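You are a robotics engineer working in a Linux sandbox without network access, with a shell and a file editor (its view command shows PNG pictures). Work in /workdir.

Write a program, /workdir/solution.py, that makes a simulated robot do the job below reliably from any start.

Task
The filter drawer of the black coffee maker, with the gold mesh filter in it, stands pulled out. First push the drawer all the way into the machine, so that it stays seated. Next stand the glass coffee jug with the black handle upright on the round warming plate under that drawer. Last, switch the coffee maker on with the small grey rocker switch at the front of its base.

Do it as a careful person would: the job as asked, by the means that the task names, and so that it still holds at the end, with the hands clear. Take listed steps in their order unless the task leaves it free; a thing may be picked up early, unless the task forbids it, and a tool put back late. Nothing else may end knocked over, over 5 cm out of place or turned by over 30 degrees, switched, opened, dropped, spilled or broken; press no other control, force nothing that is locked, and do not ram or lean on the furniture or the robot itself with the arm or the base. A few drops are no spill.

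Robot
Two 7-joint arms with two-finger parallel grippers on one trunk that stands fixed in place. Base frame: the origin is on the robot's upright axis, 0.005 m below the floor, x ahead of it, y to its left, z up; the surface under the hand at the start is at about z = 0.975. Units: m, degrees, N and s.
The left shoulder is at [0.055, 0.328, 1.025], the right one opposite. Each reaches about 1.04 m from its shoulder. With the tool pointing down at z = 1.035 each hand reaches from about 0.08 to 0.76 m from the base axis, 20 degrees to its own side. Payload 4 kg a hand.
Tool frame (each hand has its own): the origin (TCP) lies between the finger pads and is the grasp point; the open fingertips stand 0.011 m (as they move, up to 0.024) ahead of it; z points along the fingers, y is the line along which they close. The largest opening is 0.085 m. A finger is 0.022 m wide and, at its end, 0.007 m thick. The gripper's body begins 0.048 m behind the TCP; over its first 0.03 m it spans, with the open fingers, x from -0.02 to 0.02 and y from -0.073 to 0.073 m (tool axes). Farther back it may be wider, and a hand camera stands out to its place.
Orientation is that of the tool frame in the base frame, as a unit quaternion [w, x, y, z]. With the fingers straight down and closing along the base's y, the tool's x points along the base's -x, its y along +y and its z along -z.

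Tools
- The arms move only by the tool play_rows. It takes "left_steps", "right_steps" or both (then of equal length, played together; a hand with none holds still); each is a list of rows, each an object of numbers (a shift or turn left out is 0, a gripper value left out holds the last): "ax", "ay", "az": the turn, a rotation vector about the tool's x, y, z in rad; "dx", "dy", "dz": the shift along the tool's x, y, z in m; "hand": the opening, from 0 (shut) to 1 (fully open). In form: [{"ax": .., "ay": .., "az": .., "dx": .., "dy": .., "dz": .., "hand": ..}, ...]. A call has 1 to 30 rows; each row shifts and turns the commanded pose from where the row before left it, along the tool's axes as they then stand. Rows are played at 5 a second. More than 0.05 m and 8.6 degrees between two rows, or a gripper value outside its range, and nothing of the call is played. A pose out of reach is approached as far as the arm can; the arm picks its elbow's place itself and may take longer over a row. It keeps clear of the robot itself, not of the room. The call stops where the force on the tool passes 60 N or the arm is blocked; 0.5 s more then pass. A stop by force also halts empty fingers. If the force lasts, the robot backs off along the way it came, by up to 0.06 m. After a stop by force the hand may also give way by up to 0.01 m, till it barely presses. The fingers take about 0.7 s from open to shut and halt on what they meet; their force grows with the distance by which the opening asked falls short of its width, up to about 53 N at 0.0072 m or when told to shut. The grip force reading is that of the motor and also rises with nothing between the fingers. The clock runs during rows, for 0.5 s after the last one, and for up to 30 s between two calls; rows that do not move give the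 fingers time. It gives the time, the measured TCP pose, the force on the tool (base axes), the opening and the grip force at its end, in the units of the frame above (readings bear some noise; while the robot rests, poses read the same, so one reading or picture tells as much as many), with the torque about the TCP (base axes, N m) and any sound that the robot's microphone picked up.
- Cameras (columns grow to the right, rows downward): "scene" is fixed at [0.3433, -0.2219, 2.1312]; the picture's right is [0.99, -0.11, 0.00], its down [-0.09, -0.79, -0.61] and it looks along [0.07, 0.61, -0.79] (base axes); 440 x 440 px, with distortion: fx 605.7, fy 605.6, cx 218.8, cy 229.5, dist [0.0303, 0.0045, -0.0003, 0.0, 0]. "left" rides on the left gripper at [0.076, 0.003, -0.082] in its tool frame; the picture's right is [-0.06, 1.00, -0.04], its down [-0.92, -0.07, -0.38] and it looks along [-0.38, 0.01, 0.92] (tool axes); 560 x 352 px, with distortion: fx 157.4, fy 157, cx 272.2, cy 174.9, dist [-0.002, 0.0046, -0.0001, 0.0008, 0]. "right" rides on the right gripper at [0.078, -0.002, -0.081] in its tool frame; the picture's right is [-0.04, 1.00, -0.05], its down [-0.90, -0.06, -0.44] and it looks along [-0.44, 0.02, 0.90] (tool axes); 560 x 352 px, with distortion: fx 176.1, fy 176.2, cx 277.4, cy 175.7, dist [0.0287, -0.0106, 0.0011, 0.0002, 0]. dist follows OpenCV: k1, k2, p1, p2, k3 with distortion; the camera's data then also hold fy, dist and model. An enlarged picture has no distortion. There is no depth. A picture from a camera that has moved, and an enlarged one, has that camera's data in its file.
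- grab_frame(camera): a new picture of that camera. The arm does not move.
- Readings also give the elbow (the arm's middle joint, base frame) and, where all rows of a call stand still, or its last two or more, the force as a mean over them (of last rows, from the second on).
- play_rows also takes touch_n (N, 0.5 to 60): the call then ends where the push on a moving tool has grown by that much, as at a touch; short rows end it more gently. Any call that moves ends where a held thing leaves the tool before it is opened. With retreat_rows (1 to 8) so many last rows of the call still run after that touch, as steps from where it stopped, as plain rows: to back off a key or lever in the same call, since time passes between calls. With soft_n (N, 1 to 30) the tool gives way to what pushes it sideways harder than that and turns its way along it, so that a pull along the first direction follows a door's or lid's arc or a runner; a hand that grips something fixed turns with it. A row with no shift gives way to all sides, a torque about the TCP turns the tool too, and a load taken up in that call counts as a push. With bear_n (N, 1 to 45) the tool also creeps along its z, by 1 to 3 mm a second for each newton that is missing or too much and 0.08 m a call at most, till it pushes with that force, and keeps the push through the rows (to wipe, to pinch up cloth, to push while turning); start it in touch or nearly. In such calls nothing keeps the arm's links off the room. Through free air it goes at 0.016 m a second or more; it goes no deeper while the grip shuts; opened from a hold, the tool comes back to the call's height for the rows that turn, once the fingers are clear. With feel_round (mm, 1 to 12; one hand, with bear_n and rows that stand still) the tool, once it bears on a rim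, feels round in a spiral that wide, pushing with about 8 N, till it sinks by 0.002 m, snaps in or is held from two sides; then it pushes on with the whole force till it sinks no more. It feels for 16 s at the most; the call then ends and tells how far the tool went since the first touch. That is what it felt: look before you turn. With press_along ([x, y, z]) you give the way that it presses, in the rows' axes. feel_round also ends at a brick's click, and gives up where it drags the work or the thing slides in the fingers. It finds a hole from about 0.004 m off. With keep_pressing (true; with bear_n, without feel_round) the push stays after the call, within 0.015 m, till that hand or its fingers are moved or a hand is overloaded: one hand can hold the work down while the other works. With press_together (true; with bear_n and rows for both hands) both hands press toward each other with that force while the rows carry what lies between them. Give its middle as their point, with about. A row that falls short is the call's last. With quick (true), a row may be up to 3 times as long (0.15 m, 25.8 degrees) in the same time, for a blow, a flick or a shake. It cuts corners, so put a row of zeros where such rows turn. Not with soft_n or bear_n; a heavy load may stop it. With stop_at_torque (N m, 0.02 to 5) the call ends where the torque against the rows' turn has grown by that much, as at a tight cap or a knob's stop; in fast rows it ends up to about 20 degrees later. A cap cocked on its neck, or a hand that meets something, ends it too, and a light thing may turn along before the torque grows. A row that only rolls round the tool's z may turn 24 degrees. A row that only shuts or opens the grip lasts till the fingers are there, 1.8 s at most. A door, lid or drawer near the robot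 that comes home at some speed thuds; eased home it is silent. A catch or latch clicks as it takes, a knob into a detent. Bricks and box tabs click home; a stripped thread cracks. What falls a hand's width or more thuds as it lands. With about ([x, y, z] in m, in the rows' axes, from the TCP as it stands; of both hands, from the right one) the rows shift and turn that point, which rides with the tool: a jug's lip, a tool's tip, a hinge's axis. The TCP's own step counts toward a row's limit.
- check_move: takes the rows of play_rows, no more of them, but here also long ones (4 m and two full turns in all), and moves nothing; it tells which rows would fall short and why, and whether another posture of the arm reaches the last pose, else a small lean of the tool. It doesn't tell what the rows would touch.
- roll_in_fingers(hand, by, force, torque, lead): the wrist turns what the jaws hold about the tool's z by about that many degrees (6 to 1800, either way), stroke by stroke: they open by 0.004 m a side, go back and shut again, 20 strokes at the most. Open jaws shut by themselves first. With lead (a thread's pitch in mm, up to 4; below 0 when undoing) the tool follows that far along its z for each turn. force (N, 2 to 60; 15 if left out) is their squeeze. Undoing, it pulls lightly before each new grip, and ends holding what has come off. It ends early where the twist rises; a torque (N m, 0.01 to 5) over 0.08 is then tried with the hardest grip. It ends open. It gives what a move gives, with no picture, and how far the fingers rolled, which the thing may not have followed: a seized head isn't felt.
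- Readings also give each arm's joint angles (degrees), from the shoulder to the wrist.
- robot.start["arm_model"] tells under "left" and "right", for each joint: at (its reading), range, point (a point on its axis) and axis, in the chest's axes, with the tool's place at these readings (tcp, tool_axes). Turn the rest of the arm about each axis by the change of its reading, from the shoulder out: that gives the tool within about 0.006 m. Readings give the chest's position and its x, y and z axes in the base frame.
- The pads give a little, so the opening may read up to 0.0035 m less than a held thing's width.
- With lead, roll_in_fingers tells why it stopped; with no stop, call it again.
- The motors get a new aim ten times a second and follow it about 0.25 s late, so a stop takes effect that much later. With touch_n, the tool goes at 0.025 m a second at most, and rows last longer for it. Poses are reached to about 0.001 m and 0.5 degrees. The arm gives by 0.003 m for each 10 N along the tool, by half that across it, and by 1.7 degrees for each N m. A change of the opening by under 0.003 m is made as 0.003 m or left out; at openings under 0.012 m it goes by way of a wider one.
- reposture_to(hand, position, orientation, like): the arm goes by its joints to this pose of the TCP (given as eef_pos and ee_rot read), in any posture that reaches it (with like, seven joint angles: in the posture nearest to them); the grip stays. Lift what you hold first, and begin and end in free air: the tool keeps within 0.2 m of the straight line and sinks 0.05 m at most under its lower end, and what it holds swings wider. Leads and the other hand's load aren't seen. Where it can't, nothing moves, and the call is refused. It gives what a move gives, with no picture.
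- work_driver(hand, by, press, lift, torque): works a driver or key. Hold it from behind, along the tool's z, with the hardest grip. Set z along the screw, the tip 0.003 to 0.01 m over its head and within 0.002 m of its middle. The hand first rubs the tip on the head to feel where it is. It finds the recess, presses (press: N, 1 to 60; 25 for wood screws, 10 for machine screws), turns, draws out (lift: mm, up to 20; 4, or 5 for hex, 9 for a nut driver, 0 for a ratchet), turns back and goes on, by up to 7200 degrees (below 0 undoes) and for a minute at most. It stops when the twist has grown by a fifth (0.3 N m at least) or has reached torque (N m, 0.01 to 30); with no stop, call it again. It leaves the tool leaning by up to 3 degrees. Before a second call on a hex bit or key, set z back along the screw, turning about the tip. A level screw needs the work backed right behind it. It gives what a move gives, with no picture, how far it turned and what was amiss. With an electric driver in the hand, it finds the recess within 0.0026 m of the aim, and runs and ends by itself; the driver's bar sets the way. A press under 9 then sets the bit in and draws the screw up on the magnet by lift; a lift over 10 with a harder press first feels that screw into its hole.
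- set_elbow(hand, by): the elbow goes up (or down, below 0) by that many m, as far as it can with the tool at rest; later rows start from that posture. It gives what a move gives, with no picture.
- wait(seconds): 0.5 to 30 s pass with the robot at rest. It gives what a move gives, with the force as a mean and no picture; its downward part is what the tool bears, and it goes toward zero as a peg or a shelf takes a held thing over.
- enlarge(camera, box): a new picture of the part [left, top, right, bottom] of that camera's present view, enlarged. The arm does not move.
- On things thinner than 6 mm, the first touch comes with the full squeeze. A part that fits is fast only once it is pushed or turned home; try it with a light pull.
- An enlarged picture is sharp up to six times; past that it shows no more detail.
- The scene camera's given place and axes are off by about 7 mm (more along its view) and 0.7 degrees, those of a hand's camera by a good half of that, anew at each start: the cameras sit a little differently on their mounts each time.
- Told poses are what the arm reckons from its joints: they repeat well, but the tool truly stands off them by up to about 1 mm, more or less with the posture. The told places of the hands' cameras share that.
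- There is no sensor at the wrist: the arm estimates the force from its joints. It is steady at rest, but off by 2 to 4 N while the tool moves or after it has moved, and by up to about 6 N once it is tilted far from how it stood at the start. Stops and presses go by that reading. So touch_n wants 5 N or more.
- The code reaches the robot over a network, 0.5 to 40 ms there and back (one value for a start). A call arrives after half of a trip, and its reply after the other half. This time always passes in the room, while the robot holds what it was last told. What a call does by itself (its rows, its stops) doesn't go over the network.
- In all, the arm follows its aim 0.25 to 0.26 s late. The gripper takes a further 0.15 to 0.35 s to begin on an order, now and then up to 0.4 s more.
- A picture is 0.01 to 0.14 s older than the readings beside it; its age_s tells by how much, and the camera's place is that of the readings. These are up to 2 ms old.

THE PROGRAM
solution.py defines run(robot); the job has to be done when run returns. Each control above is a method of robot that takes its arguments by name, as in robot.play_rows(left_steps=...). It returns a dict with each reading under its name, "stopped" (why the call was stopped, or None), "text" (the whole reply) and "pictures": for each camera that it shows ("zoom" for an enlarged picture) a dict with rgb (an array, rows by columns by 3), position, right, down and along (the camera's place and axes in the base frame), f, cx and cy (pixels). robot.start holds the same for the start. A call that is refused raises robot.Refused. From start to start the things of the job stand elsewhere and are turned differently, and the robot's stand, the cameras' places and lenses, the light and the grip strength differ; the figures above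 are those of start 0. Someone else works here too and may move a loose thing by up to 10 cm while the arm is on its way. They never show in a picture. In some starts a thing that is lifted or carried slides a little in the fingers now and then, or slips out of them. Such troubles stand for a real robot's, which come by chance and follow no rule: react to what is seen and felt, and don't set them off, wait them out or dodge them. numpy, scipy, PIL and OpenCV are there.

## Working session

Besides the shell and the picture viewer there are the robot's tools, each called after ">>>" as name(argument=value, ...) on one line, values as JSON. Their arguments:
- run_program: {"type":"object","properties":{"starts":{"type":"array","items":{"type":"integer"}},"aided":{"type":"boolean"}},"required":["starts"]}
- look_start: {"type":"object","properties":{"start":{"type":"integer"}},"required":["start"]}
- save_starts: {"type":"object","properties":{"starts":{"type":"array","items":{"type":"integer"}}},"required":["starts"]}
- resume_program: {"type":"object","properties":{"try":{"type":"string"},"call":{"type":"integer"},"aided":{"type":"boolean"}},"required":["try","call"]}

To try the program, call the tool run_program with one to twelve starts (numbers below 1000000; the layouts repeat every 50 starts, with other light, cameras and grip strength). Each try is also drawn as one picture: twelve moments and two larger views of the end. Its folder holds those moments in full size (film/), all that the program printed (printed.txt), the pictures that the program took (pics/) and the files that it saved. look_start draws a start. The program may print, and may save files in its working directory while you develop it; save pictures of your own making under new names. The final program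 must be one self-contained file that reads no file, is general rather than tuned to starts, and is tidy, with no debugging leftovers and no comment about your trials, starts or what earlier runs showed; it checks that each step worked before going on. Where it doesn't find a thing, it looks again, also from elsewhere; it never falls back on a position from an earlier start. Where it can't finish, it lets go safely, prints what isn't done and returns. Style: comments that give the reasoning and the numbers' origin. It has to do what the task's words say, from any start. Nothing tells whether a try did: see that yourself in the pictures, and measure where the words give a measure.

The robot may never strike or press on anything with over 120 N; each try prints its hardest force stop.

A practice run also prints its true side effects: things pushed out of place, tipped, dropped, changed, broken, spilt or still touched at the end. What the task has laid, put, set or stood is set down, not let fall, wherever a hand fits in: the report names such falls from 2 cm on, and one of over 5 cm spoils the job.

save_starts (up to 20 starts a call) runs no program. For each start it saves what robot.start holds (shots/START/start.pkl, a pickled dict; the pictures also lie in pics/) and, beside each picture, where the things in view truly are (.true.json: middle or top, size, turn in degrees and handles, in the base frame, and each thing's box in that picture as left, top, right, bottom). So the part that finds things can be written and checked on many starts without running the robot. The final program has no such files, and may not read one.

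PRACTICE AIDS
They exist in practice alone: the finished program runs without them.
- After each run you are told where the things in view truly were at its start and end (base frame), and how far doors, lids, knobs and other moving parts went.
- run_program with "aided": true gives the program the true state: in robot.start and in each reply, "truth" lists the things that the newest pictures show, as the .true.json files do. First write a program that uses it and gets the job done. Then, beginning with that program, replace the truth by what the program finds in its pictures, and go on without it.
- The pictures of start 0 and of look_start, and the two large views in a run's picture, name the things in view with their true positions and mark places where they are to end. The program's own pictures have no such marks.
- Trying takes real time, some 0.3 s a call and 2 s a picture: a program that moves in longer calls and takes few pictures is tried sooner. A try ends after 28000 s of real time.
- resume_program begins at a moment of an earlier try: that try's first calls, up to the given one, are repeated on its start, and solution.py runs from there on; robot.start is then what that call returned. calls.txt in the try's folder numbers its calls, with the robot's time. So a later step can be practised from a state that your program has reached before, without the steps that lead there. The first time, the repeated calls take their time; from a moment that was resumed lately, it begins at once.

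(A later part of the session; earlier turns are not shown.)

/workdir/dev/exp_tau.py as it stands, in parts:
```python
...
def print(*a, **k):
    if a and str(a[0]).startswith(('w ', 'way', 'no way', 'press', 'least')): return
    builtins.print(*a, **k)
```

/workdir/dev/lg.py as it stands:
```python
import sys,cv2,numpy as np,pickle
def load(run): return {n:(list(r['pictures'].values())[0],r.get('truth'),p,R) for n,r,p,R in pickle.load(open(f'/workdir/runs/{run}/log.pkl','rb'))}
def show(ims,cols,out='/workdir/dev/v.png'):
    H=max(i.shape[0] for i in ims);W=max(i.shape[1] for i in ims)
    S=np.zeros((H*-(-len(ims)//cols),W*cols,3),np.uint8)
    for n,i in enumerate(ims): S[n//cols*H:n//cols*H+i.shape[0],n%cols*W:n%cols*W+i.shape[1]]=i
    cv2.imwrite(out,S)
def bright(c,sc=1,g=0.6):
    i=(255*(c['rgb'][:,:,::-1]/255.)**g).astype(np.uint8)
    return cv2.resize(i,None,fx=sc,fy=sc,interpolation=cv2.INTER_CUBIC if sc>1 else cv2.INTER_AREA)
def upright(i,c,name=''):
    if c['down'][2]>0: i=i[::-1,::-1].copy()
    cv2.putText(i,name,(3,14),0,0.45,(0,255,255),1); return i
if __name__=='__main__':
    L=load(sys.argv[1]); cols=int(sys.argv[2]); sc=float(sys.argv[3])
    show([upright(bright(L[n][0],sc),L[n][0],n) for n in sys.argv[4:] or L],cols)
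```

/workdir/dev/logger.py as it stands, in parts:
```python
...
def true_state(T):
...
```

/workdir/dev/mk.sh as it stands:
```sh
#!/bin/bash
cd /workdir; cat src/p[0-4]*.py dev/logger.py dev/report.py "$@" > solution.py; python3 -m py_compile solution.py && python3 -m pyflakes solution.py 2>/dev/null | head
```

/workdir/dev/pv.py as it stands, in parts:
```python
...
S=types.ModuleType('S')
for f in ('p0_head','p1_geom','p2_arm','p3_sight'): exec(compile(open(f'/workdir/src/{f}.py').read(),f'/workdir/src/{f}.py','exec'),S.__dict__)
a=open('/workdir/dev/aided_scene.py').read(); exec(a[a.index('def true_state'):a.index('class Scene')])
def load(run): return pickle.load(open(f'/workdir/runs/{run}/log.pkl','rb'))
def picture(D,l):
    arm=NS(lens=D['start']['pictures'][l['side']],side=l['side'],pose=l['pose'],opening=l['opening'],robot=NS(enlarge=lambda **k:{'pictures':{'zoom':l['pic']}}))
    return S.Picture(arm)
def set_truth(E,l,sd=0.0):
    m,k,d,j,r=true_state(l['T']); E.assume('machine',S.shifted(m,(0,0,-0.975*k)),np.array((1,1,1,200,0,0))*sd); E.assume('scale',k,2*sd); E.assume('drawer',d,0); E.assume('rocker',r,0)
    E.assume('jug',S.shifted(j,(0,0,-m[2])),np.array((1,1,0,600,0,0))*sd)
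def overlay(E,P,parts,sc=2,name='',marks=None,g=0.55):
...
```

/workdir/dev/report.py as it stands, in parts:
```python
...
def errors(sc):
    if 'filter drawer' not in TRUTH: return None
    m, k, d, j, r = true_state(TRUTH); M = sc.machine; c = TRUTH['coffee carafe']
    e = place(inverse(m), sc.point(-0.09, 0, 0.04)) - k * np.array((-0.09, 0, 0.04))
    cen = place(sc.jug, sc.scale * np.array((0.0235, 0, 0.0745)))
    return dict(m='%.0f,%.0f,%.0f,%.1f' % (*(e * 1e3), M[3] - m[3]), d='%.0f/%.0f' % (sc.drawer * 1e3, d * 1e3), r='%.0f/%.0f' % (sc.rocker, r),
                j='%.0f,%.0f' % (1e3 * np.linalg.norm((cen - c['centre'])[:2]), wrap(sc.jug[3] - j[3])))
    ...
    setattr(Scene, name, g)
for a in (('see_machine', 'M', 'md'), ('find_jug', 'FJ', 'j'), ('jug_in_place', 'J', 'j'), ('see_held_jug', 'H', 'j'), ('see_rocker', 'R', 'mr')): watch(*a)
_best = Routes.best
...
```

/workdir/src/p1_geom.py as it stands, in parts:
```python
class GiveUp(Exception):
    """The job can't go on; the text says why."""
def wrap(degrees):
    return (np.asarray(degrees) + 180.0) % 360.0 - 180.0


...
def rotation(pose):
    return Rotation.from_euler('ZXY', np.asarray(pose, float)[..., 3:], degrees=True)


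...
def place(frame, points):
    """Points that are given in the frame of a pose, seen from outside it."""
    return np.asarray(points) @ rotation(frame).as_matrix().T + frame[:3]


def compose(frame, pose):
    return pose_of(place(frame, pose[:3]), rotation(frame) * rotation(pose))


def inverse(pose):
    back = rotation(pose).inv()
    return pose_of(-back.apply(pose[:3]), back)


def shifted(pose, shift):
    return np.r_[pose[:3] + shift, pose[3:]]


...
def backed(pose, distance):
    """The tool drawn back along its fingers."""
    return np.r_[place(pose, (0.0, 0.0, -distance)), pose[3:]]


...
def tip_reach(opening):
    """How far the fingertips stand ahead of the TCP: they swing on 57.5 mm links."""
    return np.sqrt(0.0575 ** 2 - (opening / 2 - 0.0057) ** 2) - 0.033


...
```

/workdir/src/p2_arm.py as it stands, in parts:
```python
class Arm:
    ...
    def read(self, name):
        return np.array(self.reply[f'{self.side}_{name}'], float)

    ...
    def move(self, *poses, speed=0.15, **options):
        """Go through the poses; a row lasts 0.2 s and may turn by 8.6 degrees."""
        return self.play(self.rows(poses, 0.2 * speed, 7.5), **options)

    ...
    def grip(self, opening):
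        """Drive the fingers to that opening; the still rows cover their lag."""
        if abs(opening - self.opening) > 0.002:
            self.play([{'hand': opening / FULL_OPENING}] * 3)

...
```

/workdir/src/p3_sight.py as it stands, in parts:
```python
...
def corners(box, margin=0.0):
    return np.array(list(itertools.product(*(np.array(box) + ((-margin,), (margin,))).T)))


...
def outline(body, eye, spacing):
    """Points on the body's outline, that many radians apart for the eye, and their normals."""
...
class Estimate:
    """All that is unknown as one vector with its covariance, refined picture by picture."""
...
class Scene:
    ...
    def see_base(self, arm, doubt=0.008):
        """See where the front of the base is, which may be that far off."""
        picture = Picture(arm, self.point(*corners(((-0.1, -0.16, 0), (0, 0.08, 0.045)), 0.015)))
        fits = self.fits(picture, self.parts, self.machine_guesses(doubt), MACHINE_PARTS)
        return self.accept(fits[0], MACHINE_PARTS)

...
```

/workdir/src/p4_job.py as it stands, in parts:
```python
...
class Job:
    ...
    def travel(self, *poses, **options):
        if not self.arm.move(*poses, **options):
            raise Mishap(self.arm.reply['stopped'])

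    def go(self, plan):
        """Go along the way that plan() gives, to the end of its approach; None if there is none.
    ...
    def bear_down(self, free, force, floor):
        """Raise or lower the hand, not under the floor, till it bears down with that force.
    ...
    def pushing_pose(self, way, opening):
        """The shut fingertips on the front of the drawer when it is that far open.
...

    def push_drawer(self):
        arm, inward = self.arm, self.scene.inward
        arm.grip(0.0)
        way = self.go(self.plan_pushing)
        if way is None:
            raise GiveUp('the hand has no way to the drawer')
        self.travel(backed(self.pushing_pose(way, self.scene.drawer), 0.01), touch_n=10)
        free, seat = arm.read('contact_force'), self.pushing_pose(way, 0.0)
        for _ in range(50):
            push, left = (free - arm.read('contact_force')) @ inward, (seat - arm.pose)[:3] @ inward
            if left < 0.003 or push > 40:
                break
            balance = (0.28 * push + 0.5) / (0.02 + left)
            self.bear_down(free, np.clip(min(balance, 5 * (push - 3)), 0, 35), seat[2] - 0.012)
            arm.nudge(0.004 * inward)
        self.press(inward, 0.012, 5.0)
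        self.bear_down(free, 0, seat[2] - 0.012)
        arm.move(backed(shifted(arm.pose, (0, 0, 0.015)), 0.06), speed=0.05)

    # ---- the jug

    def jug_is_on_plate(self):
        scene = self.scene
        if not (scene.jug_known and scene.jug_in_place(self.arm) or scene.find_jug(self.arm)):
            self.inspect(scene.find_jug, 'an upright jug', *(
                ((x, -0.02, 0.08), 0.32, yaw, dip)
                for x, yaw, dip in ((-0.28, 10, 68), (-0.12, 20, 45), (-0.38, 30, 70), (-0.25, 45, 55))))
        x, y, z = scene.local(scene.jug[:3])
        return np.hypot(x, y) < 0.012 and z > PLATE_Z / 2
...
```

>>> run_program(starts=[0], aided=true)

```text
start 0: the program ran to its end; ended at 232 s after 187 calls; force stops 0; side effects: none; picture: runs/026_start0/film.png
truly, at the start (base frame, m): filter drawer middle [0.543, 0.438, 1.231], slid to 0.114 (shut 0.0, open 0.133); coffee carafe middle [0.377, 0.472, 1.05], turned 63.0 degrees; warming plate top [0.683, 0.438, 1.018], turned -90.0 degrees; coffee maker switch middle [0.587, 0.438, 0.996], turned to -12.0 degrees (shut -12.0, open 12.0); floral pot lid middle [0.455, 0.136, 1.085], turned -90.0 degrees; mesh coffee filter middle [0.566, 0.438, 1.246], turned -90.0 degrees; glass turntable plate middle [0.471, -0.109, 1.047], turned -90.0 degrees; glass turntable plate middle [0.471, -0.105, 1.036], turned -90.0 degrees; plastic bowl lid middle [0.661, -0.4, 1.116], turned 90.0 degrees; stemless wine glass middle [0.66, -0.27, 1.038], turned -90.0 degrees; water tank middle [0.685, 0.315, 1.119], turned -90.0 degrees; dish rack middle [0.64, -0.518, 1.054], turned -90.0 degrees; round storage lid middle [0.606, -0.59, 1.068], turned -90.0 degrees; wooden drain board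 middle [0.646, -0.516, 0.981], turned -90.0 degrees; baking sheet middle [0.471, -0.008, 1.016], turned -89.0 degrees; drying mat middle [0.497, -0.026, 0.978], turned -90.0 degrees
truly, at the end (base frame, m): filter drawer middle [0.681, 0.437, 1.231], slid to 0.0 (shut 0.0, open 0.133); coffee carafe middle [0.685, 0.438, 1.092], turned -95.0 degrees; warming plate top [0.707, 0.435, 1.018], turned -96.0 degrees; coffee maker switch middle [0.612, 0.444, 0.997], turned to 12.0 degrees (shut -12.0, open 12.0); glass turntable plate middle [0.471, -0.109, 1.047], turned -90.0 degrees; glass turntable plate middle [0.471, -0.105, 1.036], turned -90.0 degrees; plastic bowl lid middle [0.661, -0.4, 1.116], turned 90.0 degrees; stemless wine glass middle [0.66, -0.27, 1.038], turned -90.0 degrees; floral pot lid middle [0.455, 0.136, 1.085], turned -90.0 degrees; dish rack middle [0.64, -0.518, 1.054], turned -90.0 degrees; round storage lid middle [0.606, -0.59, 1.068], turned -90.0 degrees; wooden drain board middle [0.646, -0.516, 0.981], turned -90.0 degrees; baking sheet middle [0.471, -0.008, 1.016], turned -89.0 degrees; drying mat middle [0.497, -0.026, 0.978], turned -90.0 degrees; baking sheet middle [0.471, -0.004, 1.004], turned -90.0 degrees; baking sheet middle [0.471, 0.0, 0.991], turned -92.0 degrees
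truly, parts that move: filter drawer slides from 0 (shut) to 133 (open) mm: 114 at the start, -0 to 114 on the way, 0 at the end; coffee maker switch turns from -12 (shut) to 12 (open) degrees: -12 at the start, -12 to 12 on the way, 12 at the end
M88 9,0,1,0.1 119/114; M80 5,1,2,0.0 117/114; M84 4,1,1,0.1 1/0; FJ89 4,0; - 
 turn -128 14mm p90 c3.9; swing J89 2,-0; H92 2,0; H91 2,-1; J92 2,-0; 
 place 180 14mm p39 c2.0; 
 place 180 14mm p39 c1.4; J87 2,-0; H88 2,-0; H91 2,-1; H94 0,0; J90 1,-0; R84 0,-1,2,0.1 -11/-12; STOP stopped in row 1 (left hand): the held thing left the tool; ; STOP stopped in row 1 (left hand): the held thing left the tool; ; R83 1,-1,2,0.3 10/12; M87 -0,-2,3,3.4 -3/0; J88 2,-0;
```

View /workdir/runs/026_start0/film.png

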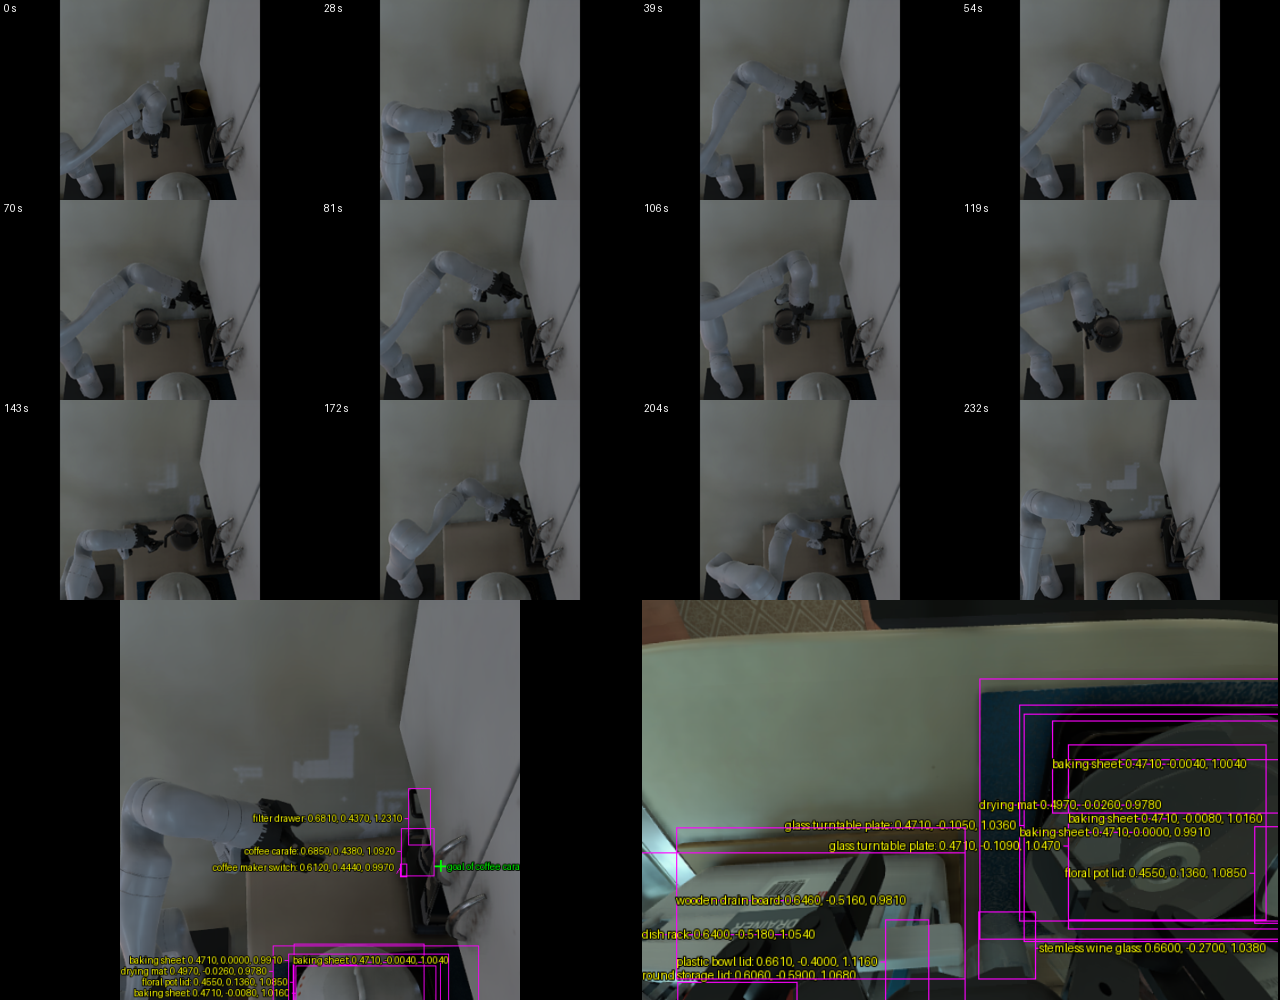

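```bash
cd /workdir/dev && cat > tr.py <<'E'
from pv import *
D=load(sys.argv[1]); m,k,*_=true_state(D['log'][3]['T']); R=S.rotation(m).inv(); np.set_printoptions(precision=1)
for i,t in list(enumerate(D['tr']))[int(sys.argv[2]):int(sys.argv[3]) if len(sys.argv)>3 else None:int(sys.argv[4]) if len(sys.argv)>4 else 1]:
    c=S.place(S.inverse(m),S.place(t['pose'],(-0.011,0,S.tip_reach(t['w']))))/k*1000
    T=t['T']; sw=T.get('coffee maker switch',{})
    print(i,len(t['rows']),*c.round().astype(int),'g%.0f w%.1f'%(t.get('gf',0),t['w']*1e3),'F',*R.apply(-t['F']).round(1),'d',T.get('filter drawer',{}).get('now'),sw.get('now'),*((S.place(S.inverse(m),sw['pivot'])/k*1000).round().astype(int) if sw else ''),t['heard'] or '')
E
python3 tr.py 026_start0 5 80 2
```

```text
5 1 -198 -11 305 g37 w0.0 F -0.3 -2.8 0.6 d 0.114 -12.0 -94 0 22 
7 1 -190 -11 305 g43 w0.0 F 1.9 -1.9 1.3 d 0.1071 -12.0 -94 0 22 
9 1 -182 -11 305 g42 w0.0 F 0.7 -2.5 -0.1 d 0.0991 -12.0 -94 0 22 
11 1 -173 -11 305 g43 w0.0 F 1.1 -1.3 1.4 d 0.0907 -12.0 -94 0 22 
13 1 -166 -12 305 g43 w0.0 F 0.0 -1.4 1.4 d 0.0833 -12.0 -94 0 22 
15 1 -158 -11 305 g42 w0.0 F 1.4 -1.8 0.8 d 0.075 -12.0 -94 0 22 
17 1 -149 -11 305 g43 w0.0 F 0.7 -2.1 0.6 d 0.0668 -12.0 -94 0 22 
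19 1 -141 -11 305 g38 w0.0 F -0.5 -2.0 1.7 d 0.0589 -12.0 -94 0 22 
21 1 -133 -11 305 g43 w0.0 F 0.7 -2.9 1.9 d 0.0507 -12.0 -94 0 22 
23 1 -125 -11 305 g43 w0.0 F 3.5 -0.6 1.6 d 0.0429 -12.0 -94 0 22 
25 1 -125 -11 298 g37 w0.0 F -1.0 -0.5 0.8 d 0.0427 -12.0 -94 0 22 
27 1 -125 -11 293 g43 w0.0 F -0.9 -1.7 -4.1 d 0.0427 -12.0 -94 0 22 
29 1 -121 -11 293 g43 w0.0 F 1.1 -1.2 -4.2 d 0.0387 -12.0 -94 0 22 
31 1 -117 -11 293 g43 w0.0 F 0.1 -0.5 -2.0 d 0.0346 -12.0 -94 0 22 
33 1 -110 -11 293 g42 w0.0 F 0.5 -1.8 -2.2 d 0.0273 -12.0 -94 0 22 
35 1 -105 -11 293 g43 w0.0 F 0.3 -3.2 0.4 d 0.0225 -12.0 -94 0 22 
37 1 -97 -11 293 g43 w0.0 F 1.5 -3.0 1.6 d 0.0144 -12.0 -94 0 22 
39 1 -89 -11 294 g43 w0.0 F 0.5 -2.4 2.3 d 0.0067 -12.0 -94 0 22 
41 1 -82 -11 294 g43 w0.0 F 3.8 -1.0 -0.8 d -0.0 -12.0 -93 1 22 thud
43 1 -82 -11 293 g43 w0.0 F 8.8 -0.5 -8.0 d -0.0 -12.0 -93 1 22 
45 1 -80 -8 293 g43 w0.0 F 15.8 -0.5 -15.9 d -0.0 -12.0 -91 3 22 
47 1 -80 -8 293 g42 w0.0 F 18.8 1.5 -30.6 d -0.0 -12.0 -91 3 22 
49 1 -79 -8 293 g43 w0.0 F 25.5 3.1 -35.3 d -0.0 -12.0 -90 4 22 
51 1 -77 -6 293 g42 w0.0 F 24.7 0.7 -33.8 d -0.0 -12.0 -88 6 22 
53 1 -71 -5 293 g43 w0.0 F 14.2 -2.8 -31.9 d -0.0 -12.0 -82 7 22 
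55 1 -69 -4 293 g43 w0.0 F 11.2 -2.3 -31.2 d -0.0 -12.0 -80 7 22 
57 1 -67 -4 293 g42 w0.0 F 14.3 -2.9 -31.4 d -0.0 -12.0 -78 8 22 
59 1 -67 -4 293 g43 w0.0 F 19.0 -2.4 -32.0 d -0.0 -12.0 -78 8 22 
61 1 -63 -4 293 g43 w0.0 F 11.6 -3.5 -31.0 d -0.0 -12.0 -74 8 22 
63 1 -63 -4 293 g43 w0.0 F 8.7 -4.9 -16.1 d -0.0 -12.0 -74 8 22 
65 1 -62 -7 293 g43 w0.0 F 3.8 -5.6 -3.3 d -0.0 -12.0 -72 5 22 
67 8 -108 -12 344 g37 w0.0 F -3.5 -2.0 2.5 d 0.0 -12.0 -72 5 22 
69 3 -259 -100 379 g0 w85.3 F -2.2 -0.9 -0.1 d 0.0 -12.0 -72 5 22 
71 7 -269 -42 209 g0 w50.5 F 1.7 0.5 -0.5 d 0.0 -12.0 -72 5 22 
73 3 -241 -1 118 g0 w50.5 F 1.1 -0.3 -0.8 d 0.0 -12.0 -72 5 22 
75 1 -241 0 126 g53 w14.5 F -0.5 -0.2 3.4 d 0.0 -12.0 -72 5 22 
77 9 -328 -100 128 g53 w14.5 F -1.4 1.0 2.0 d 0.0 -12.0 -72 5 22 
79 11 -242 -49 128 g52 w14.5 F 1.8 1.7 3.0 d 0.0 -12.0 -72 5 22 
```

```bash
cd /workdir && cat > dev/ed.py <<'E'
def sub(path, old, new):
    s=open(path).read(); assert s.count(old)==1,(path,old[:60],s.count(old)); open(path,'w').write(s.replace(old,new))
def between(path,a,b,new):
    s=open(path).read(); i=s.index(a); j=s.index(b,i) if b else len(s); open(path,'w').write(s[:i]+new+s[j:])
H,G,A,P,J=(f'/workdir/src/{f}.py' for f in ('p0_head','p1_geom','p2_arm','p3_sight','p4_job'))
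E
cd dev && python3 - <<'E'
from ed import *
between(J,"    def push_drawer(self):","    # ---- the jug",'''    def push_drawer(self):
        """Push the drawer home, bearing down on its handle so that the light machine stays put."""
        arm, scene = self.arm, self.scene
        arm.grip(0.0)
        way = self.go(self.plan_pushing)
        if way is None:
            raise GiveUp('the hand has no way to the drawer')
        scene.see_base(arm, 0.004)
        self.travel(backed(self.pushing_pose(way, scene.drawer), 0.01), touch_n=10)
        free, floor = arm.read('contact_force'), self.pushing_pose(way, 0.0)[2] - 0.018
        self.travel(self.pushing_pose(way, scene.drawer), speed=0.02)
        pushes = [0.0]
        # In three stretches, as the seat moves if the machine slides; the last aims 4 mm past it.
        for rest in (0.06, 0.015, -0.004):
            seat, running = self.pushing_pose(way, 0.0), np.median(pushes[-5:])
            limit = 40 if rest > 0 else running + 8
            while (left := (seat - arm.pose)[:3] @ scene.inward) > rest and pushes[-1] < limit:
                # A push 0.28 m up tips the machine back, bearing down before its feet tips it
                # forward, and its own weight holds 0.5 N m. Its feet hold 3 N and a fifth of a load.
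                balance = (0.28 * pushes[-1] + 0.5) / (0.02 + left)
                self.bear_down(free, np.clip(min(balance, 5 * (pushes[-1] - 3)), 0, 35), floor)
                self.travel(shifted(arm.pose, 0.004 * scene.inward))
                pushes.append((free - arm.read('contact_force')) @ scene.inward)
            scene.see_base(arm, 0.004)
        self.bear_down(free, 0, floor)
        arm.move(backed(shifted(arm.pose, (0, 0, 0.015)), 0.06), speed=0.05)

''')
sub(P,"corners(((-0.1, -0.16, 0), (0, 0.08, 0.045)), 0.015)","corners(((-0.1, -0.16, 0), (0.06, 0.08, 0.045)), 0.015)")
sub('report.py',"'%.0f,%.0f,%.0f,%.1f' % (*(e * 1e3), M[3] - m[3])","'%.0f,%.0f,%.0f,%.1f,k%.0f' % (*(e * 1e3), M[3] - m[3], 1e3 * (sc.scale - k))")
sub('report.py',"('see_rocker', 'R', 'mr'))","('see_rocker', 'R', 'r'), ('see_base', 'B', 'm'))")
E
python3 --version
```

```text
Python 3.13.15
```

```bash
cd /workdir && dev/mk.sh
```

```text
(no output)
```

>>> run_program(starts=[27,37], aided=true)

```text
start 27: the program ran to its end; ended at 275 s after 214 calls; force stops 0; side effects: none; picture: runs/027_start27/film.png
truly, at the start (base frame, m): filter drawer middle [0.626, 0.397, 1.115], slid to 0.1072 (shut 0.0, open 0.12); coffee carafe middle [0.503, 0.387, 0.951], turned 119.0 degrees; warming plate top [0.756, 0.387, 0.922], turned -94.0 degrees; coffee maker switch middle [0.669, 0.394, 0.902], turned to -12.0 degrees (shut -12.0, open 12.0); plastic bowl lid middle [0.677, -0.373, 1.011], turned 86.0 degrees; stemless wine glass middle [0.683, -0.27, 0.94], turned -94.0 degrees; dish rack middle [0.651, -0.476, 0.953], turned -94.0 degrees; round storage lid middle [0.616, -0.526, 0.966], turned -95.0 degrees; glass turntable plate middle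 [0.526, -0.093, 0.949], turned -94.0 degrees; glass turntable plate middle [0.527, -0.089, 0.939], turned -94.0 degrees; wooden drain board middle [0.656, -0.474, 0.888], turned -94.0 degrees; lid middle [0.774, -0.277, 0.973], turned -94.0 degrees; tub lid middle [0.708, -0.527, 0.975], turned -94.0 degrees; empty jam jar middle [0.774, -0.277, 0.931], turned -94.0 degrees; dishwasher latch middle [0.332, -0.289, 0.774], slid to 0.0 (shut 0.0, open 0.053); baking sheet middle [0.533, 0.0, 0.922], turned -93.0 degrees
truly, at the end (base frame, m): filter drawer middle [0.738, 0.392, 1.115], slid to 0.0 (shut 0.0, open 0.12); coffee carafe middle [0.738, 0.386, 0.989], turned -72.0 degrees; warming plate top [0.761, 0.39, 0.922], turned -96.0 degrees; coffee maker switch middle [0.675, 0.399, 0.903], turned to 12.0 degrees (shut -12.0, open 12.0); plastic bowl lid middle [0.677, -0.373, 1.011], turned 86.0 degrees; stemless wine glass middle [0.683, -0.27, 0.94], turned -94.0 degrees; dish rack middle [0.651, -0.476, 0.953], turned -94.0 degrees; round storage lid middle [0.616, -0.526, 0.966], turned -95.0 degrees; glass turntable plate middle [0.526, -0.093, 0.949], turned -94.0 degrees; glass turntable plate middle [0.527, -0.089, 0.939], turned -94.0 degrees; floral pot lid middle [0.528, 0.128, 0.981], turned -94.0 degrees; wooden drain board middle [0.656, -0.474, 0.888], turned -94.0 degrees; lid middle [0.774, -0.277, 0.973], turned -94.0 degrees; tub lid middle [0.708, -0.527, 0.975], turned -94.0 degrees; empty jam jar middle [0.774, -0.277, 0.931], turned -94.0 degrees; water tank middle [0.751, 0.278, 1.013], turned -96.0 degrees
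truly, parts that move: filter drawer slides from 0 (shut) to 120 (open) mm: 107.2 at the start, -0 to 107.2 on the way, 0 at the end; coffee maker switch turns from -12 (shut) to 12 (open) degrees: -12 at the start, -12 to 12 on the way, 12 at the end; dishwasher latch slides from 0 (shut) to 53 (open) mm: 0 at the start, 0 to 0 on the way, 0 at the end; towel drawer slides from 0 (shut) to 366 (open) mm: -0 at the start, -0 to -0 on the way, -0 at the end
M85 -0,2,0,0.6,k-6 117/118; M84 -3,1,2,0.6,k-9 117/118; B87 -3,0,2,0.7,k-8; B79 -2,-1,1,0.8,k-8; B!59 -2,-1,1,0.8,k-8; B!59 -3,-2,1,0.8,k-8; M85 -3,0,2,0.3,k-7 -0/-0; FJ82 2,0; - 
 turn 175 13mm p90 c5.9; swing J92 1,0; H93 0,0; H91 6,-0; J!82 2,-2; FJ91 0,-0; - 
 turn -9 13mm p90 c2.0; J88 1,-0; H90 1,0; H88 1,1; J89 0,0; 
 place 203 13mm p45 c4.0; swing J85 1,0; H91 1,0; H89 1,0; H93 1,-0; J84 2,-0; B90 -3,-0,1,0.3,k-6; R84 -13/-12; B84 -2,-1,1,-0.1,k-6; STOP stopped in row 2 (left hand): the held thing left the tool; ; B90 -2,0,1,0.8,k-6; R86 12/12; M91 -2,1,1,0.8,k-5 -1/0; J87 2,-0;

start 37: the program ran to its end; ended at 314 s after 284 calls; force stops 0; side effects: none; picture: runs/027_start37/film.png
truly, at the start (base frame, m): filter drawer middle [0.858, -0.139, 1.232], slid to 0.1277 (shut 0.0, open 0.133); coffee carafe middle [0.695, -0.018, 1.051], turned -55.0 degrees; coffee maker switch middle [0.902, -0.176, 0.997], turned to -12.0 degrees (shut -12.0, open 12.0); baking sheet middle [0.53, -0.447, 1.018], turned -128.0 degrees; glass turntable plate middle [0.466, -0.526, 1.048], turned -129.0 degrees; glass turntable plate middle [0.468, -0.523, 1.037], turned -129.0 degrees; baking sheet middle [0.533, -0.444, 1.005], turned -129.0 degrees; baking sheet middle [0.535, -0.441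, 0.993], turned -131.0 degrees; floral pot lid middle [0.608, -0.328, 1.084], turned -129.0 degrees; drying mat middle [0.537, -0.479, 0.979], turned -129.0 degrees; dishwasher latch middle [0.165, -0.58, 0.856], slid to 0.0 (shut 0.0, open 0.059)
truly, at the end (base frame, m): filter drawer middle [0.953, -0.221, 1.232], slid to 0.0 (shut 0.0, open 0.133); coffee carafe middle [0.948, -0.233, 1.093], turned -99.0 degrees; coffee maker switch middle [0.898, -0.177, 0.998], turned to 10.6 degrees (shut -12.0, open 12.0); floral pot lid middle [0.608, -0.328, 1.084], turned -129.0 degrees; mesh coffee filter middle [0.97, -0.235, 1.248], turned -129.0 degrees; water tank middle [0.897, -0.334, 1.12], turned -129.0 degrees; coffee maker middle [0.975, -0.288, 1.157], turned -129.0 degrees
truly, parts that move: filter drawer slides from 0 (shut) to 133 (open) mm: 127.7 at the start, -0 to 127.7 on the way, 0 at the end; coffee maker switch turns from -12 (shut) to 12 (open) degrees: -12 at the start, -12 to 10.6 on the way, 10.6 at the end; dishwasher latch slides from 0 (shut) to 59 (open) mm: 0 at the start, 0 to 0 on the way, 0 at the end; towel drawer slides from 0 (shut) to 404 (open) mm: 0 at the start, 0 to 0 on the way, 0 at the end
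swing M76 0,1,3,0.2,k-2 123/127; M80 4,-1,1,-0.1,k-3 128/127; M90 -0,-2,2,-0.1,k-4 127/127; B90 -1,-1,2,-0.2,k-4; B77 0,-2,2,0.2,k-3; B85 -0,-2,2,1.0,k-3; B71 -3,-2,2,0.7,k-4; M91 -0,-2,2,-0.2,k-3 0/0; FJ90 2,-0; - 
 turn -45 14mm p55 c6.0; J88 0,-0; H89 0,-0; H84 1,-0; J!21 68,-0; FJ88 1,-0; - 
 turn 0 7mm p45 c8.1; J89 1,-1; H87 3,-5; H85 2,-6; J90 1,-1; 
 place 210 14mm p45 c3.9; J86 1,-1; H89 1,-1; H89 1,-0; H89 0,-0; J90 1,-0; B88 -1,-1,2,-0.4,k-3; R79 -13/-12; B82 -2,-2,2,0.2,k-3; STOP stopped in row 2 (right hand): the held thing left the tool;; B89 -1,-0,1,0.6,k-3; R81 -6/-9; B87 -1,-0,1,0.4,k-3; STOP stopped in row 2 (right hand): the held thing left the tool;; B89 -1,-0,1,0.5,k-3; R83 10/11; M90 -1,0,2,0.2,k-2 0/0; J89 1,0;
```

```bash
cd /workdir/dev && python3 tr.py 027_start37 0 | awk '{print}' > /tmp/t.txt; wc -l /tmp/t.txt; tail -82 /tmp/t.txt | head -78 | cut -d' ' -f1-11,14-
```

```text
219 /tmp/t.txt
137 1 -69 -40 159 g86 w14.4 F 1.8 1.0 2.8 -12.0 -91 2 21 
138 1 -69 -39 159 g86 w14.4 F 2.5 1.1 2.3 -12.0 -91 2 21 
139 1 -69 -39 159 g86 w14.4 F 2.5 0.9 0.5 -12.0 -91 2 21 
140 1 -69 -39 159 g86 w14.4 F 2.9 0.3 -1.8 -12.0 -91 2 21 
141 3 -72 -41 161 g0 w49.7 F 3.8 1.5 -0.9 -12.0 -91 2 21 
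142 4 -108 -61 200 g0 w49.7 F 0.0 2.2 -0.5 -12.0 -91 2 21 
143 2 -143 -42 165 g0 w49.7 F 1.7 0.5 -2.2 -12.0 -91 2 21 
144 3 -148 -46 173 g0 w85.3 F 1.7 0.6 -2.3 -12.0 -91 2 21 
145 3 -143 -42 164 g0 w40.3 F 1.6 0.7 -2.3 -12.0 -91 2 21 
146 17 -134 -25 89 g0 w40.3 F 2.7 0.0 -0.8 -12.0 -91 2 21 
147 3 -134 -24 88 g0 w30.2 F 2.5 1.3 -0.1 -12.0 -91 2 21 
148 3 -95 0 39 g0 w30.2 F 2.0 1.4 0.6 -12.0 -91 2 21 
149 1 -96 0 38 g0 w30.2 F 0.2 1.2 0.4 -12.0 -91 2 21 
150 1 -96 1 33 g0 w30.2 F 2.4 1.6 -0.1 -12.0 -91 2 21 
151 1 -96 1 33 g2 w31.0 F 3.1 1.0 -5.0 -12.0 -91 2 21 
152 1 -96 1 33 g2 w31.0 F 4.2 2.3 -7.4 -12.0 -91 2 21 
153 1 -96 1 33 g3 w31.0 F 4.4 2.3 -11.7 -12.0 -91 2 21 
154 1 -95 1 32 g4 w31.0 F 5.5 3.4 -15.3 -12.0 -91 2 21 
155 1 -95 1 32 g5 w31.3 F 5.0 2.4 -17.5 -12.0 -91 2 21 
156 1 -95 1 32 g5 w31.3 F 5.3 2.8 -19.1 -12.0 -91 2 21 
157 1 -95 1 32 g7 w31.3 F 5.6 3.1 -20.6 -12.0 -91 2 21 
158 1 -95 1 32 g6 w31.3 F 5.8 3.5 -21.4 -12.0 -91 2 21 
159 3 -94 1 33 g6 w28.1 F 3.7 5.9 -21.7 -12.0 -91 2 21 
160 1 -94 1 33 g6 w28.1 F 5.1 6.4 -21.8 -12.0 -91 2 21 
161 3 -93 1 34 g6 w24.1 F 3.4 3.3 -21.8 -12.0 -91 2 21 
162 1 -93 1 34 g6 w23.8 F 5.4 4.0 -21.5 -12.0 -91 2 21 
163 3 -91 1 36 g7 w19.4 F 3.2 4.2 -21.3 -11.3 -91 2 21 
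164 1 -91 1 35 g8 w19.4 F 6.1 6.5 -21.3 -10.5 -91 3 21 
165 3 -90 1 36 g22 w19.4 F 4.6 4.4 -21.8 -9.4 -91 3 21 
166 1 -91 2 36 g19 w19.1 F 5.2 5.4 -21.9 -9.3 -91 3 21 
167 3 -90 2 36 g20 w19.1 F 4.7 5.0 -21.7 -9.3 -91 3 21 
168 1 -90 2 36 g17 w18.7 F 4.4 2.3 -20.8 -9.2 -91 3 21 
169 1 -90 2 36 g15 w18.7 F 3.3 1.3 -17.3 -9.2 -91 3 21 
170 1 -90 2 36 g16 w18.7 F 4.4 1.8 -13.5 -9.2 -91 3 21 
171 1 -91 2 36 g16 w18.7 F 3.7 1.0 -9.8 -9.2 -91 3 21 
172 1 -90 1 36 g16 w18.7 F 2.8 -0.2 -7.0 -9.1 -91 3 21 
173 1 -90 1 36 g15 w18.7 F 2.3 -0.6 -4.5 -9.1 -91 3 21 
174 1 -91 1 36 g15 w18.7 F 2.1 -0.6 -3.0 -9.1 -91 3 21 
175 1 -91 1 36 g14 w18.7 F 2.1 -0.8 -2.1 -9.0 -91 3 21 
176 1 -91 1 36 g14 w18.7 F 2.0 -1.2 -2.0 -9.0 -91 3 21 
177 2 -129 -20 74 g0 w16.9 F 3.0 -0.0 0.0 -9.0 -96 -5 21 
178 17 -143 -43 161 g0 w16.9 F 0.7 0.1 -0.4 -9.0 -96 -5 21 
179 3 -149 -47 172 g0 w85.3 F 0.8 -0.0 -0.5 -9.0 -96 -5 21 
180 3 -144 -43 163 g0 w40.0 F 0.9 0.1 -0.5 -9.0 -96 -5 21 
181 15 -130 -31 94 g0 w40.0 F -0.0 3.8 -1.6 -9.0 -96 -5 21 
182 3 -130 -31 94 g0 w32.0 F -0.5 2.5 -1.5 -9.0 -96 -5 21 
183 3 -100 -4 38 g0 w32.0 F 2.3 1.9 -1.3 -9.0 -96 -5 21 
184 1 -99 -3 37 g0 w32.0 F 0.4 1.4 -0.5 -9.0 -96 -5 21 
185 1 -99 -3 33 g0 w32.0 F 2.2 1.0 -1.7 -9.0 -96 -5 21 
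186 1 -99 -3 33 g1 w32.4 F 3.0 1.0 -5.8 -9.0 -96 -5 21 
187 1 -99 -3 33 g2 w32.4 F 4.0 1.6 -10.2 -9.0 -96 -5 21 
188 1 -99 -3 32 g4 w32.4 F 5.4 3.2 -14.0 -9.0 -96 -5 21 
189 1 -99 -3 32 g4 w32.8 F 4.5 1.9 -16.7 -9.0 -96 -5 21 
190 1 -99 -3 32 g5 w32.8 F 5.3 2.5 -17.8 -9.0 -96 -5 21 
191 1 -99 -3 32 g5 w32.8 F 5.9 3.3 -20.1 -9.0 -96 -5 21 
192 1 -99 -3 32 g5 w32.8 F 6.3 3.5 -21.6 -9.0 -96 -5 21 
193 1 -99 -2 32 g5 w32.8 F 6.5 3.6 -22.3 -9.0 -96 -5 21 
194 3 -98 -2 33 g7 w28.8 F 5.4 3.5 -20.8 -9.0 -96 -5 21 
195 1 -98 -2 33 g5 w28.4 F 7.7 5.3 -19.9 -9.0 -96 -5 21 
196 1 -97 -2 33 g6 w28.4 F 8.2 5.5 -21.5 -9.0 -96 -5 21 
197 1 -97 -2 33 g6 w28.4 F 8.2 5.6 -22.2 -9.0 -96 -5 21 
198 3 -95 -1 34 g7 w24.5 F 5.5 1.9 -23.8 -9.0 -96 -5 21 
199 1 -95 -1 34 g5 w24.5 F 8.0 4.0 -23.9 -9.0 -96 -5 21 
200 3 -95 -1 35 g13 w22.0 F 7.7 4.1 -22.1 -8.1 -96 -5 21 
201 1 -95 -1 35 g14 w22.0 F 6.3 1.9 -22.4 -8.1 -96 -5 21 
202 3 -93 -1 36 g18 w18.4 F 5.2 2.3 -23.3 10.4 -96 -5 21 
203 1 -93 -1 36 g16 w18.0 F 6.8 5.1 -24.7 10.4 -96 -5 21 
204 1 -93 -1 36 g13 w17.6 F 6.4 5.1 -25.1 10.4 -95 -4 21 
205 1 -93 -1 36 g13 w17.6 F 6.3 5.8 -21.0 10.4 -95 -4 21 
206 1 -93 -1 36 g12 w17.6 F 5.8 5.0 -17.4 10.5 -95 -4 21 
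207 1 -93 -1 36 g12 w17.6 F 5.4 4.7 -13.3 10.5 -95 -4 21 
208 1 -93 -1 36 g12 w17.6 F 4.1 3.1 -10.1 10.5 -95 -4 21 
209 1 -93 -1 36 g11 w17.6 F 3.3 2.6 -7.0 10.5 -95 -4 21 
210 1 -93 -1 36 g10 w17.3 F 3.2 2.5 -5.5 10.6 -95 -4 21 
211 1 -93 -1 36 g10 w17.3 F 2.7 2.1 -4.2 10.6 -95 -4 21 
212 1 -93 -1 36 g9 w17.3 F 2.4 1.7 -3.6 10.6 -95 -4 21 
213 1 -93 -1 37 g9 w17.3 F 2.3 1.3 -3.4 10.6 -95 -4 21 
214 1 -93 -1 37 g6 w16.9 F 2.1 1.4 -2.4 10.6 -95 -4 21 
```

```bash
cd /workdir/dev && cat > sq.py <<'E'
"""Side and top view of the pads at the rocker: sq.py RUN row row ..."""
from pv import *
ims=[]
for arg in sys.argv[1:]:
    if 'start' in arg: D=load(arg); m0,k,*_=true_state(D['log'][3]['T']); continue
    t=D['tr'][int(arg)]; sw=t['T']['coffee maker switch']; ax=np.array(sw['axis']); yaw=np.degrees(np.arctan2(ax[1],ax[0]))-90
    if abs(S.wrap(yaw-m0[3]))>90: yaw+=180
    m=np.r_[0,0,0,yaw,0,0]; m[:3]=sw['pivot']-S.place(m,k*np.array(S.ROCKER_PIVOT))
    H=S.compose(S.inverse(m),t['pose']); w=t['w']; tip=S.tip_reach(w)
    shapes=[(k*S.corners(S.BASE),(160,160,160)),(S.place(np.r_[k*np.array(S.ROCKER_PIVOT),0,0,sw['now']],k*S.corners(((-0.005,-0.0115,-0.011),(0.004,0.0115,0.011)))),(0,255,0))]
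    shapes+=[(S.place(H,S.corners(((-0.011,w/2,tip-0.037),(0.011,w/2+0.007,tip)))*(1,s,1)),c) for s,c in((1,(0,0,255)),(-1,(255,128,0)))]
    im=np.zeros((620,320,3),np.uint8)
    for pts,c in shapes:
        for sub,j,o in((im[:340],2,335),(im[340:],1,140)):
            uv=np.c_[(pts[:,0]+0.125*k)*5000,o-pts[:,j]*5000].astype(int)
            for a in range(8):
                for b in(1,2,4):
                    if not a&b: cv2.line(sub,tuple(map(int,uv[a])),tuple(map(int,uv[a|b])),c,1,cv2.LINE_AA)
    cv2.putText(im,f"{arg} {sw['now']} g{t['gf']:.0f} w{w*1e3:.1f}",(5,612),0,0.5,(255,255,255)); ims.append(im)
    print(arg,S.rotation(H).as_euler('ZYZ',degrees=True).round(),S.rotation(H).as_matrix()[:,1])
cv2.imwrite('/workdir/dev/v.png',np.hstack(ims))
E
python3 sq.py 027_start37 158 167 193 204
```

```text
158 [ 33. 134. 120.] [ 0.78 -0.09  0.62]
167 [ 31. 132. 119.] [ 0.75 -0.11  0.65]
193 [ 40. 141. 109.] [0.77 0.21 0.6 ]
204 [ 38. 137. 108.] [0.74 0.18 0.65]
```

View /workdir/dev/v.png

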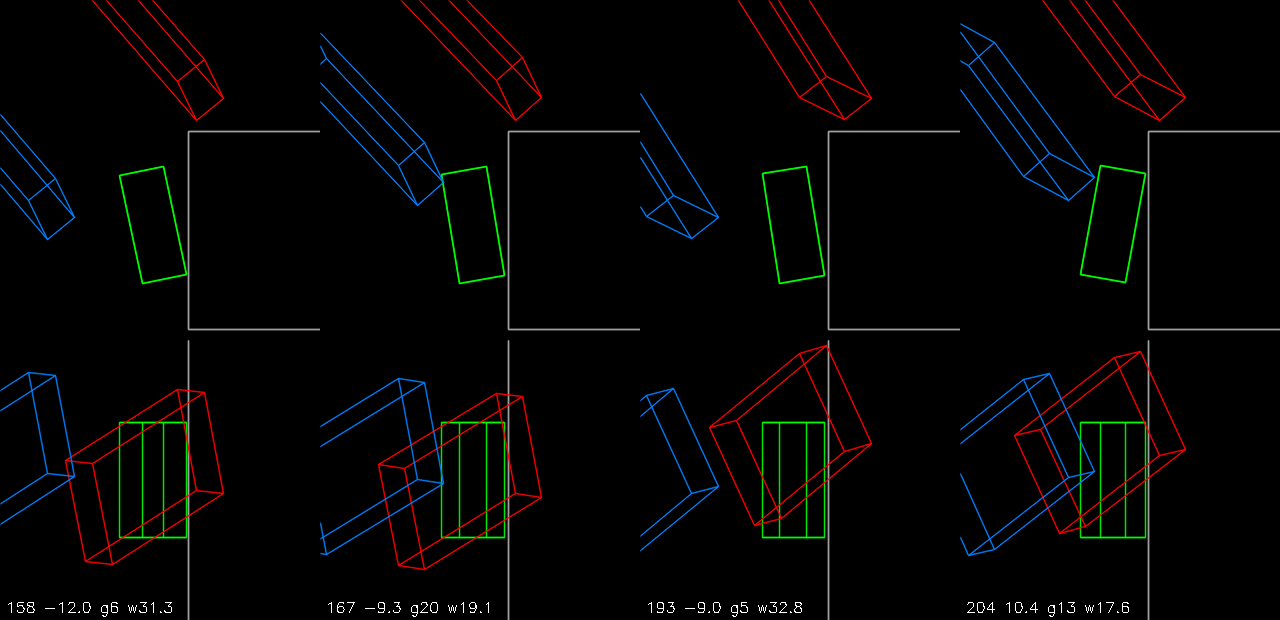

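```bash
cd /workdir/dev && cat > tj.py <<'E'
from pv import *
D=load(sys.argv[1]); m,k,*_=true_state(D['log'][3]['T']); R=S.rotation(m).inv(); last=None
for i,t in list(enumerate(D['tr']))[int(sys.argv[2]):int(sys.argv[3]) if len(sys.argv)>3 else None]:
    c=t['T'].get('coffee carafe'); loc=lambda p:(S.place(S.inverse(m),p)/k*1000).round().astype(int)
    H=S.compose(S.inverse(m),t['pose'])
    print(i,len(t['rows']),*loc(t['pose'][:3]),'a',*H[3:].round().astype(int),'g%.0f w%.1f'%(t.get('gf',0),t['w']*1e3),'F',*R.apply(-t['F']).round().astype(int),*(('j',*loc(c['centre'])[:2],round((c['foot_top_z'][0]-m[2])*1e3),round(float(S.wrap(c['yaw']-90-m[3]))),c['tilt']) if c else ''),t['heard'] or '')
E
python3 tj.py 027_start37 62 112 | awk '$2>1 || NR%3==0'; grep -c . /tmp/t.txt; awk 'NF>17' /tmp/t.txt
```

```text
64 1 -106 -14 297 a 30 1 118 g75 w0.0 F 13 4 -19 j -354 -10 0 -106 0 
67 1 -105 -13 297 a 30 1 119 g76 w0.0 F 17 6 -13 j -354 -10 0 -106 0 
70 1 -103 -11 297 a 30 0 119 g76 w0.0 F 14 3 -6 j -354 -10 0 -106 0 
73 7 -139 -39 337 a 30 0 120 g63 w0.0 F 1 2 1 j -354 -10 0 -106 0 
74 7 -320 -121 339 a 25 0 135 g64 w0.0 F -1 2 0 j -354 -10 0 -106 0 
75 3 -319 -122 339 a 25 0 135 g0 w85.3 F 1 1 0 j -354 -10 0 -106 0 
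76 3 -319 -122 339 a 25 0 135 g0 w50.0 F 1 1 0 j -354 -10 0 -106 0 
77 9 -380 -103 190 a 74 0 145 g0 w50.0 F 1 2 -2 j -354 -10 0 -106 0 
78 3 -371 -68 141 a 74 0 145 g0 w50.0 F 1 1 -1 j -354 -10 0 -106 0 
79 3 -371 -68 141 a 74 0 145 g86 w14.8 F 1 0 -1 j -354 -10 0 -106 0 
81 3 -371 -106 156 a 74 0 145 g85 w14.8 F 2 0 1 j -355 -49 14 -106 0 
82 4 -400 -91 157 a 51 0 145 g86 w14.8 F 1 3 2 j -362 -45 14 -129 0 
83 3 -420 -68 155 a 29 0 146 g86 w14.8 F 3 2 3 j -368 -38 12 -151 1 
84 11 -252 -29 156 a 29 0 145 g86 w14.8 F 2 -1 2 j -200 0 12 -151 1 
85 1 -251 -29 156 a 29 0 146 g86 w14.8 F 2 1 4 j -200 1 13 -151 1 
86 4 -251 -29 150 a 29 0 146 g86 w14.8 F 2 2 1 j -199 0 7 -151 1 
88 1 -250 -29 147 a 29 0 146 g85 w14.8 F 1 3 1 j -199 0 4 -151 1 
91 1 -251 -29 144 a 29 0 146 g86 w14.8 F 1 1 2 j -200 -1 1 -151 1 
94 1 -251 -29 142 a 29 0 145 g86 w14.8 F 3 2 1 j -199 0 0 -151 0 
97 1 -251 -29 141 a 29 0 145 g86 w14.8 F 1 1 -3 j -198 1 0 -151 0 
99 3 -251 -29 141 a 29 0 145 g0 w50.4 F 0 2 0 j -198 1 0 -151 0 
100 4 -280 -46 186 a 29 0 146 g0 w50.4 F 2 1 0 j -202 -67 0 -151 0 
101 2 -243 -35 194 a 29 0 135 g0 w50.4 F 3 2 -2 j -202 -67 0 -151 0 
102 3 -205 -14 153 a 29 0 135 g0 w50.4 F 2 3 -2 j -202 -67 0 -151 0 
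103 3 -205 -14 153 a 28 0 135 g86 w7.2 F 2 2 -1 j -196 -68 0 -145 0 
105 3 -225 13 164 a 28 -1 135 g86 w7.2 F -1 1 2 j -217 -41 11 -145 0 
106 1 -225 12 164 a 29 0 136 g86 w7.2 F 1 1 2 j -217 -41 10 -145 1 
108 3 -206 52 165 a 28 0 135 g85 w7.2 F 1 2 1 j -198 0 10 -145 1 
109 1 -206 52 165 a 28 0 135 g85 w7.2 F 2 1 2 j -197 -1 10 -145 1 
110 4 -205 53 159 a 28 -1 135 g86 w6.8 F 2 2 2 j -198 0 5 -145 1 
219
51 1 -84 -1 296 g76 w0.0 F 5.2 -0.2 -3.9 d 0.0002 -12.0 -93 -1 21 thud
```

```bash
cd /workdir/dev && cat > ov.py <<'E'
"""ov.py cols scale RUN idx...: logged pictures with the prior's (p) or the truth's outline."""
from pv import *
def prior(l):
    E=S.Estimate(); E.values,E.covariance=(a.copy() for a in l['prior']); return E
if __name__=='__main__':
    ims=[]
    for a in sys.argv[3:]:
        if 'start' in a: D=load(a); L=D['log']; print(' '.join(f"{i}:{l['name'].split('<')[0][4:]}" for i,l in enumerate(L))); continue
        i=int(a.strip('t')); l=L[i]; E=prior(L[min(i+1,len(L)-1)])
        if 't' in a: set_truth(E,l)
        ims.append(overlay(E,picture(D,l),S.MACHINE_PARTS+S.JUG_PARTS*bool(E['jug'].any()),float(sys.argv[2]),a))
    if ims: show(ims,int(sys.argv[1]))
E
python3 ov.py 2 1.1 027_start27 9 10 11 12
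```

```text
0:pads 1:_machine 2:_machine 3:machine 4:machine 5:machine 6:machine 7:machine 8:machine 9:base 10:base 11:base 12:base 13:machine 14:machine 15:machine 16:_jug 17:_jug 18:jug 19:jug 20:jug 21:jug 22:_jug 23:_jug 24:jug 25:jug 26:jug 27:jug 28:jug 29:jug 30:jug 31:jug 32:jug 33:base 34:rocker 35:base 36:base 37:rocker 38:machine 39:machine 40:machine 41:jug
```

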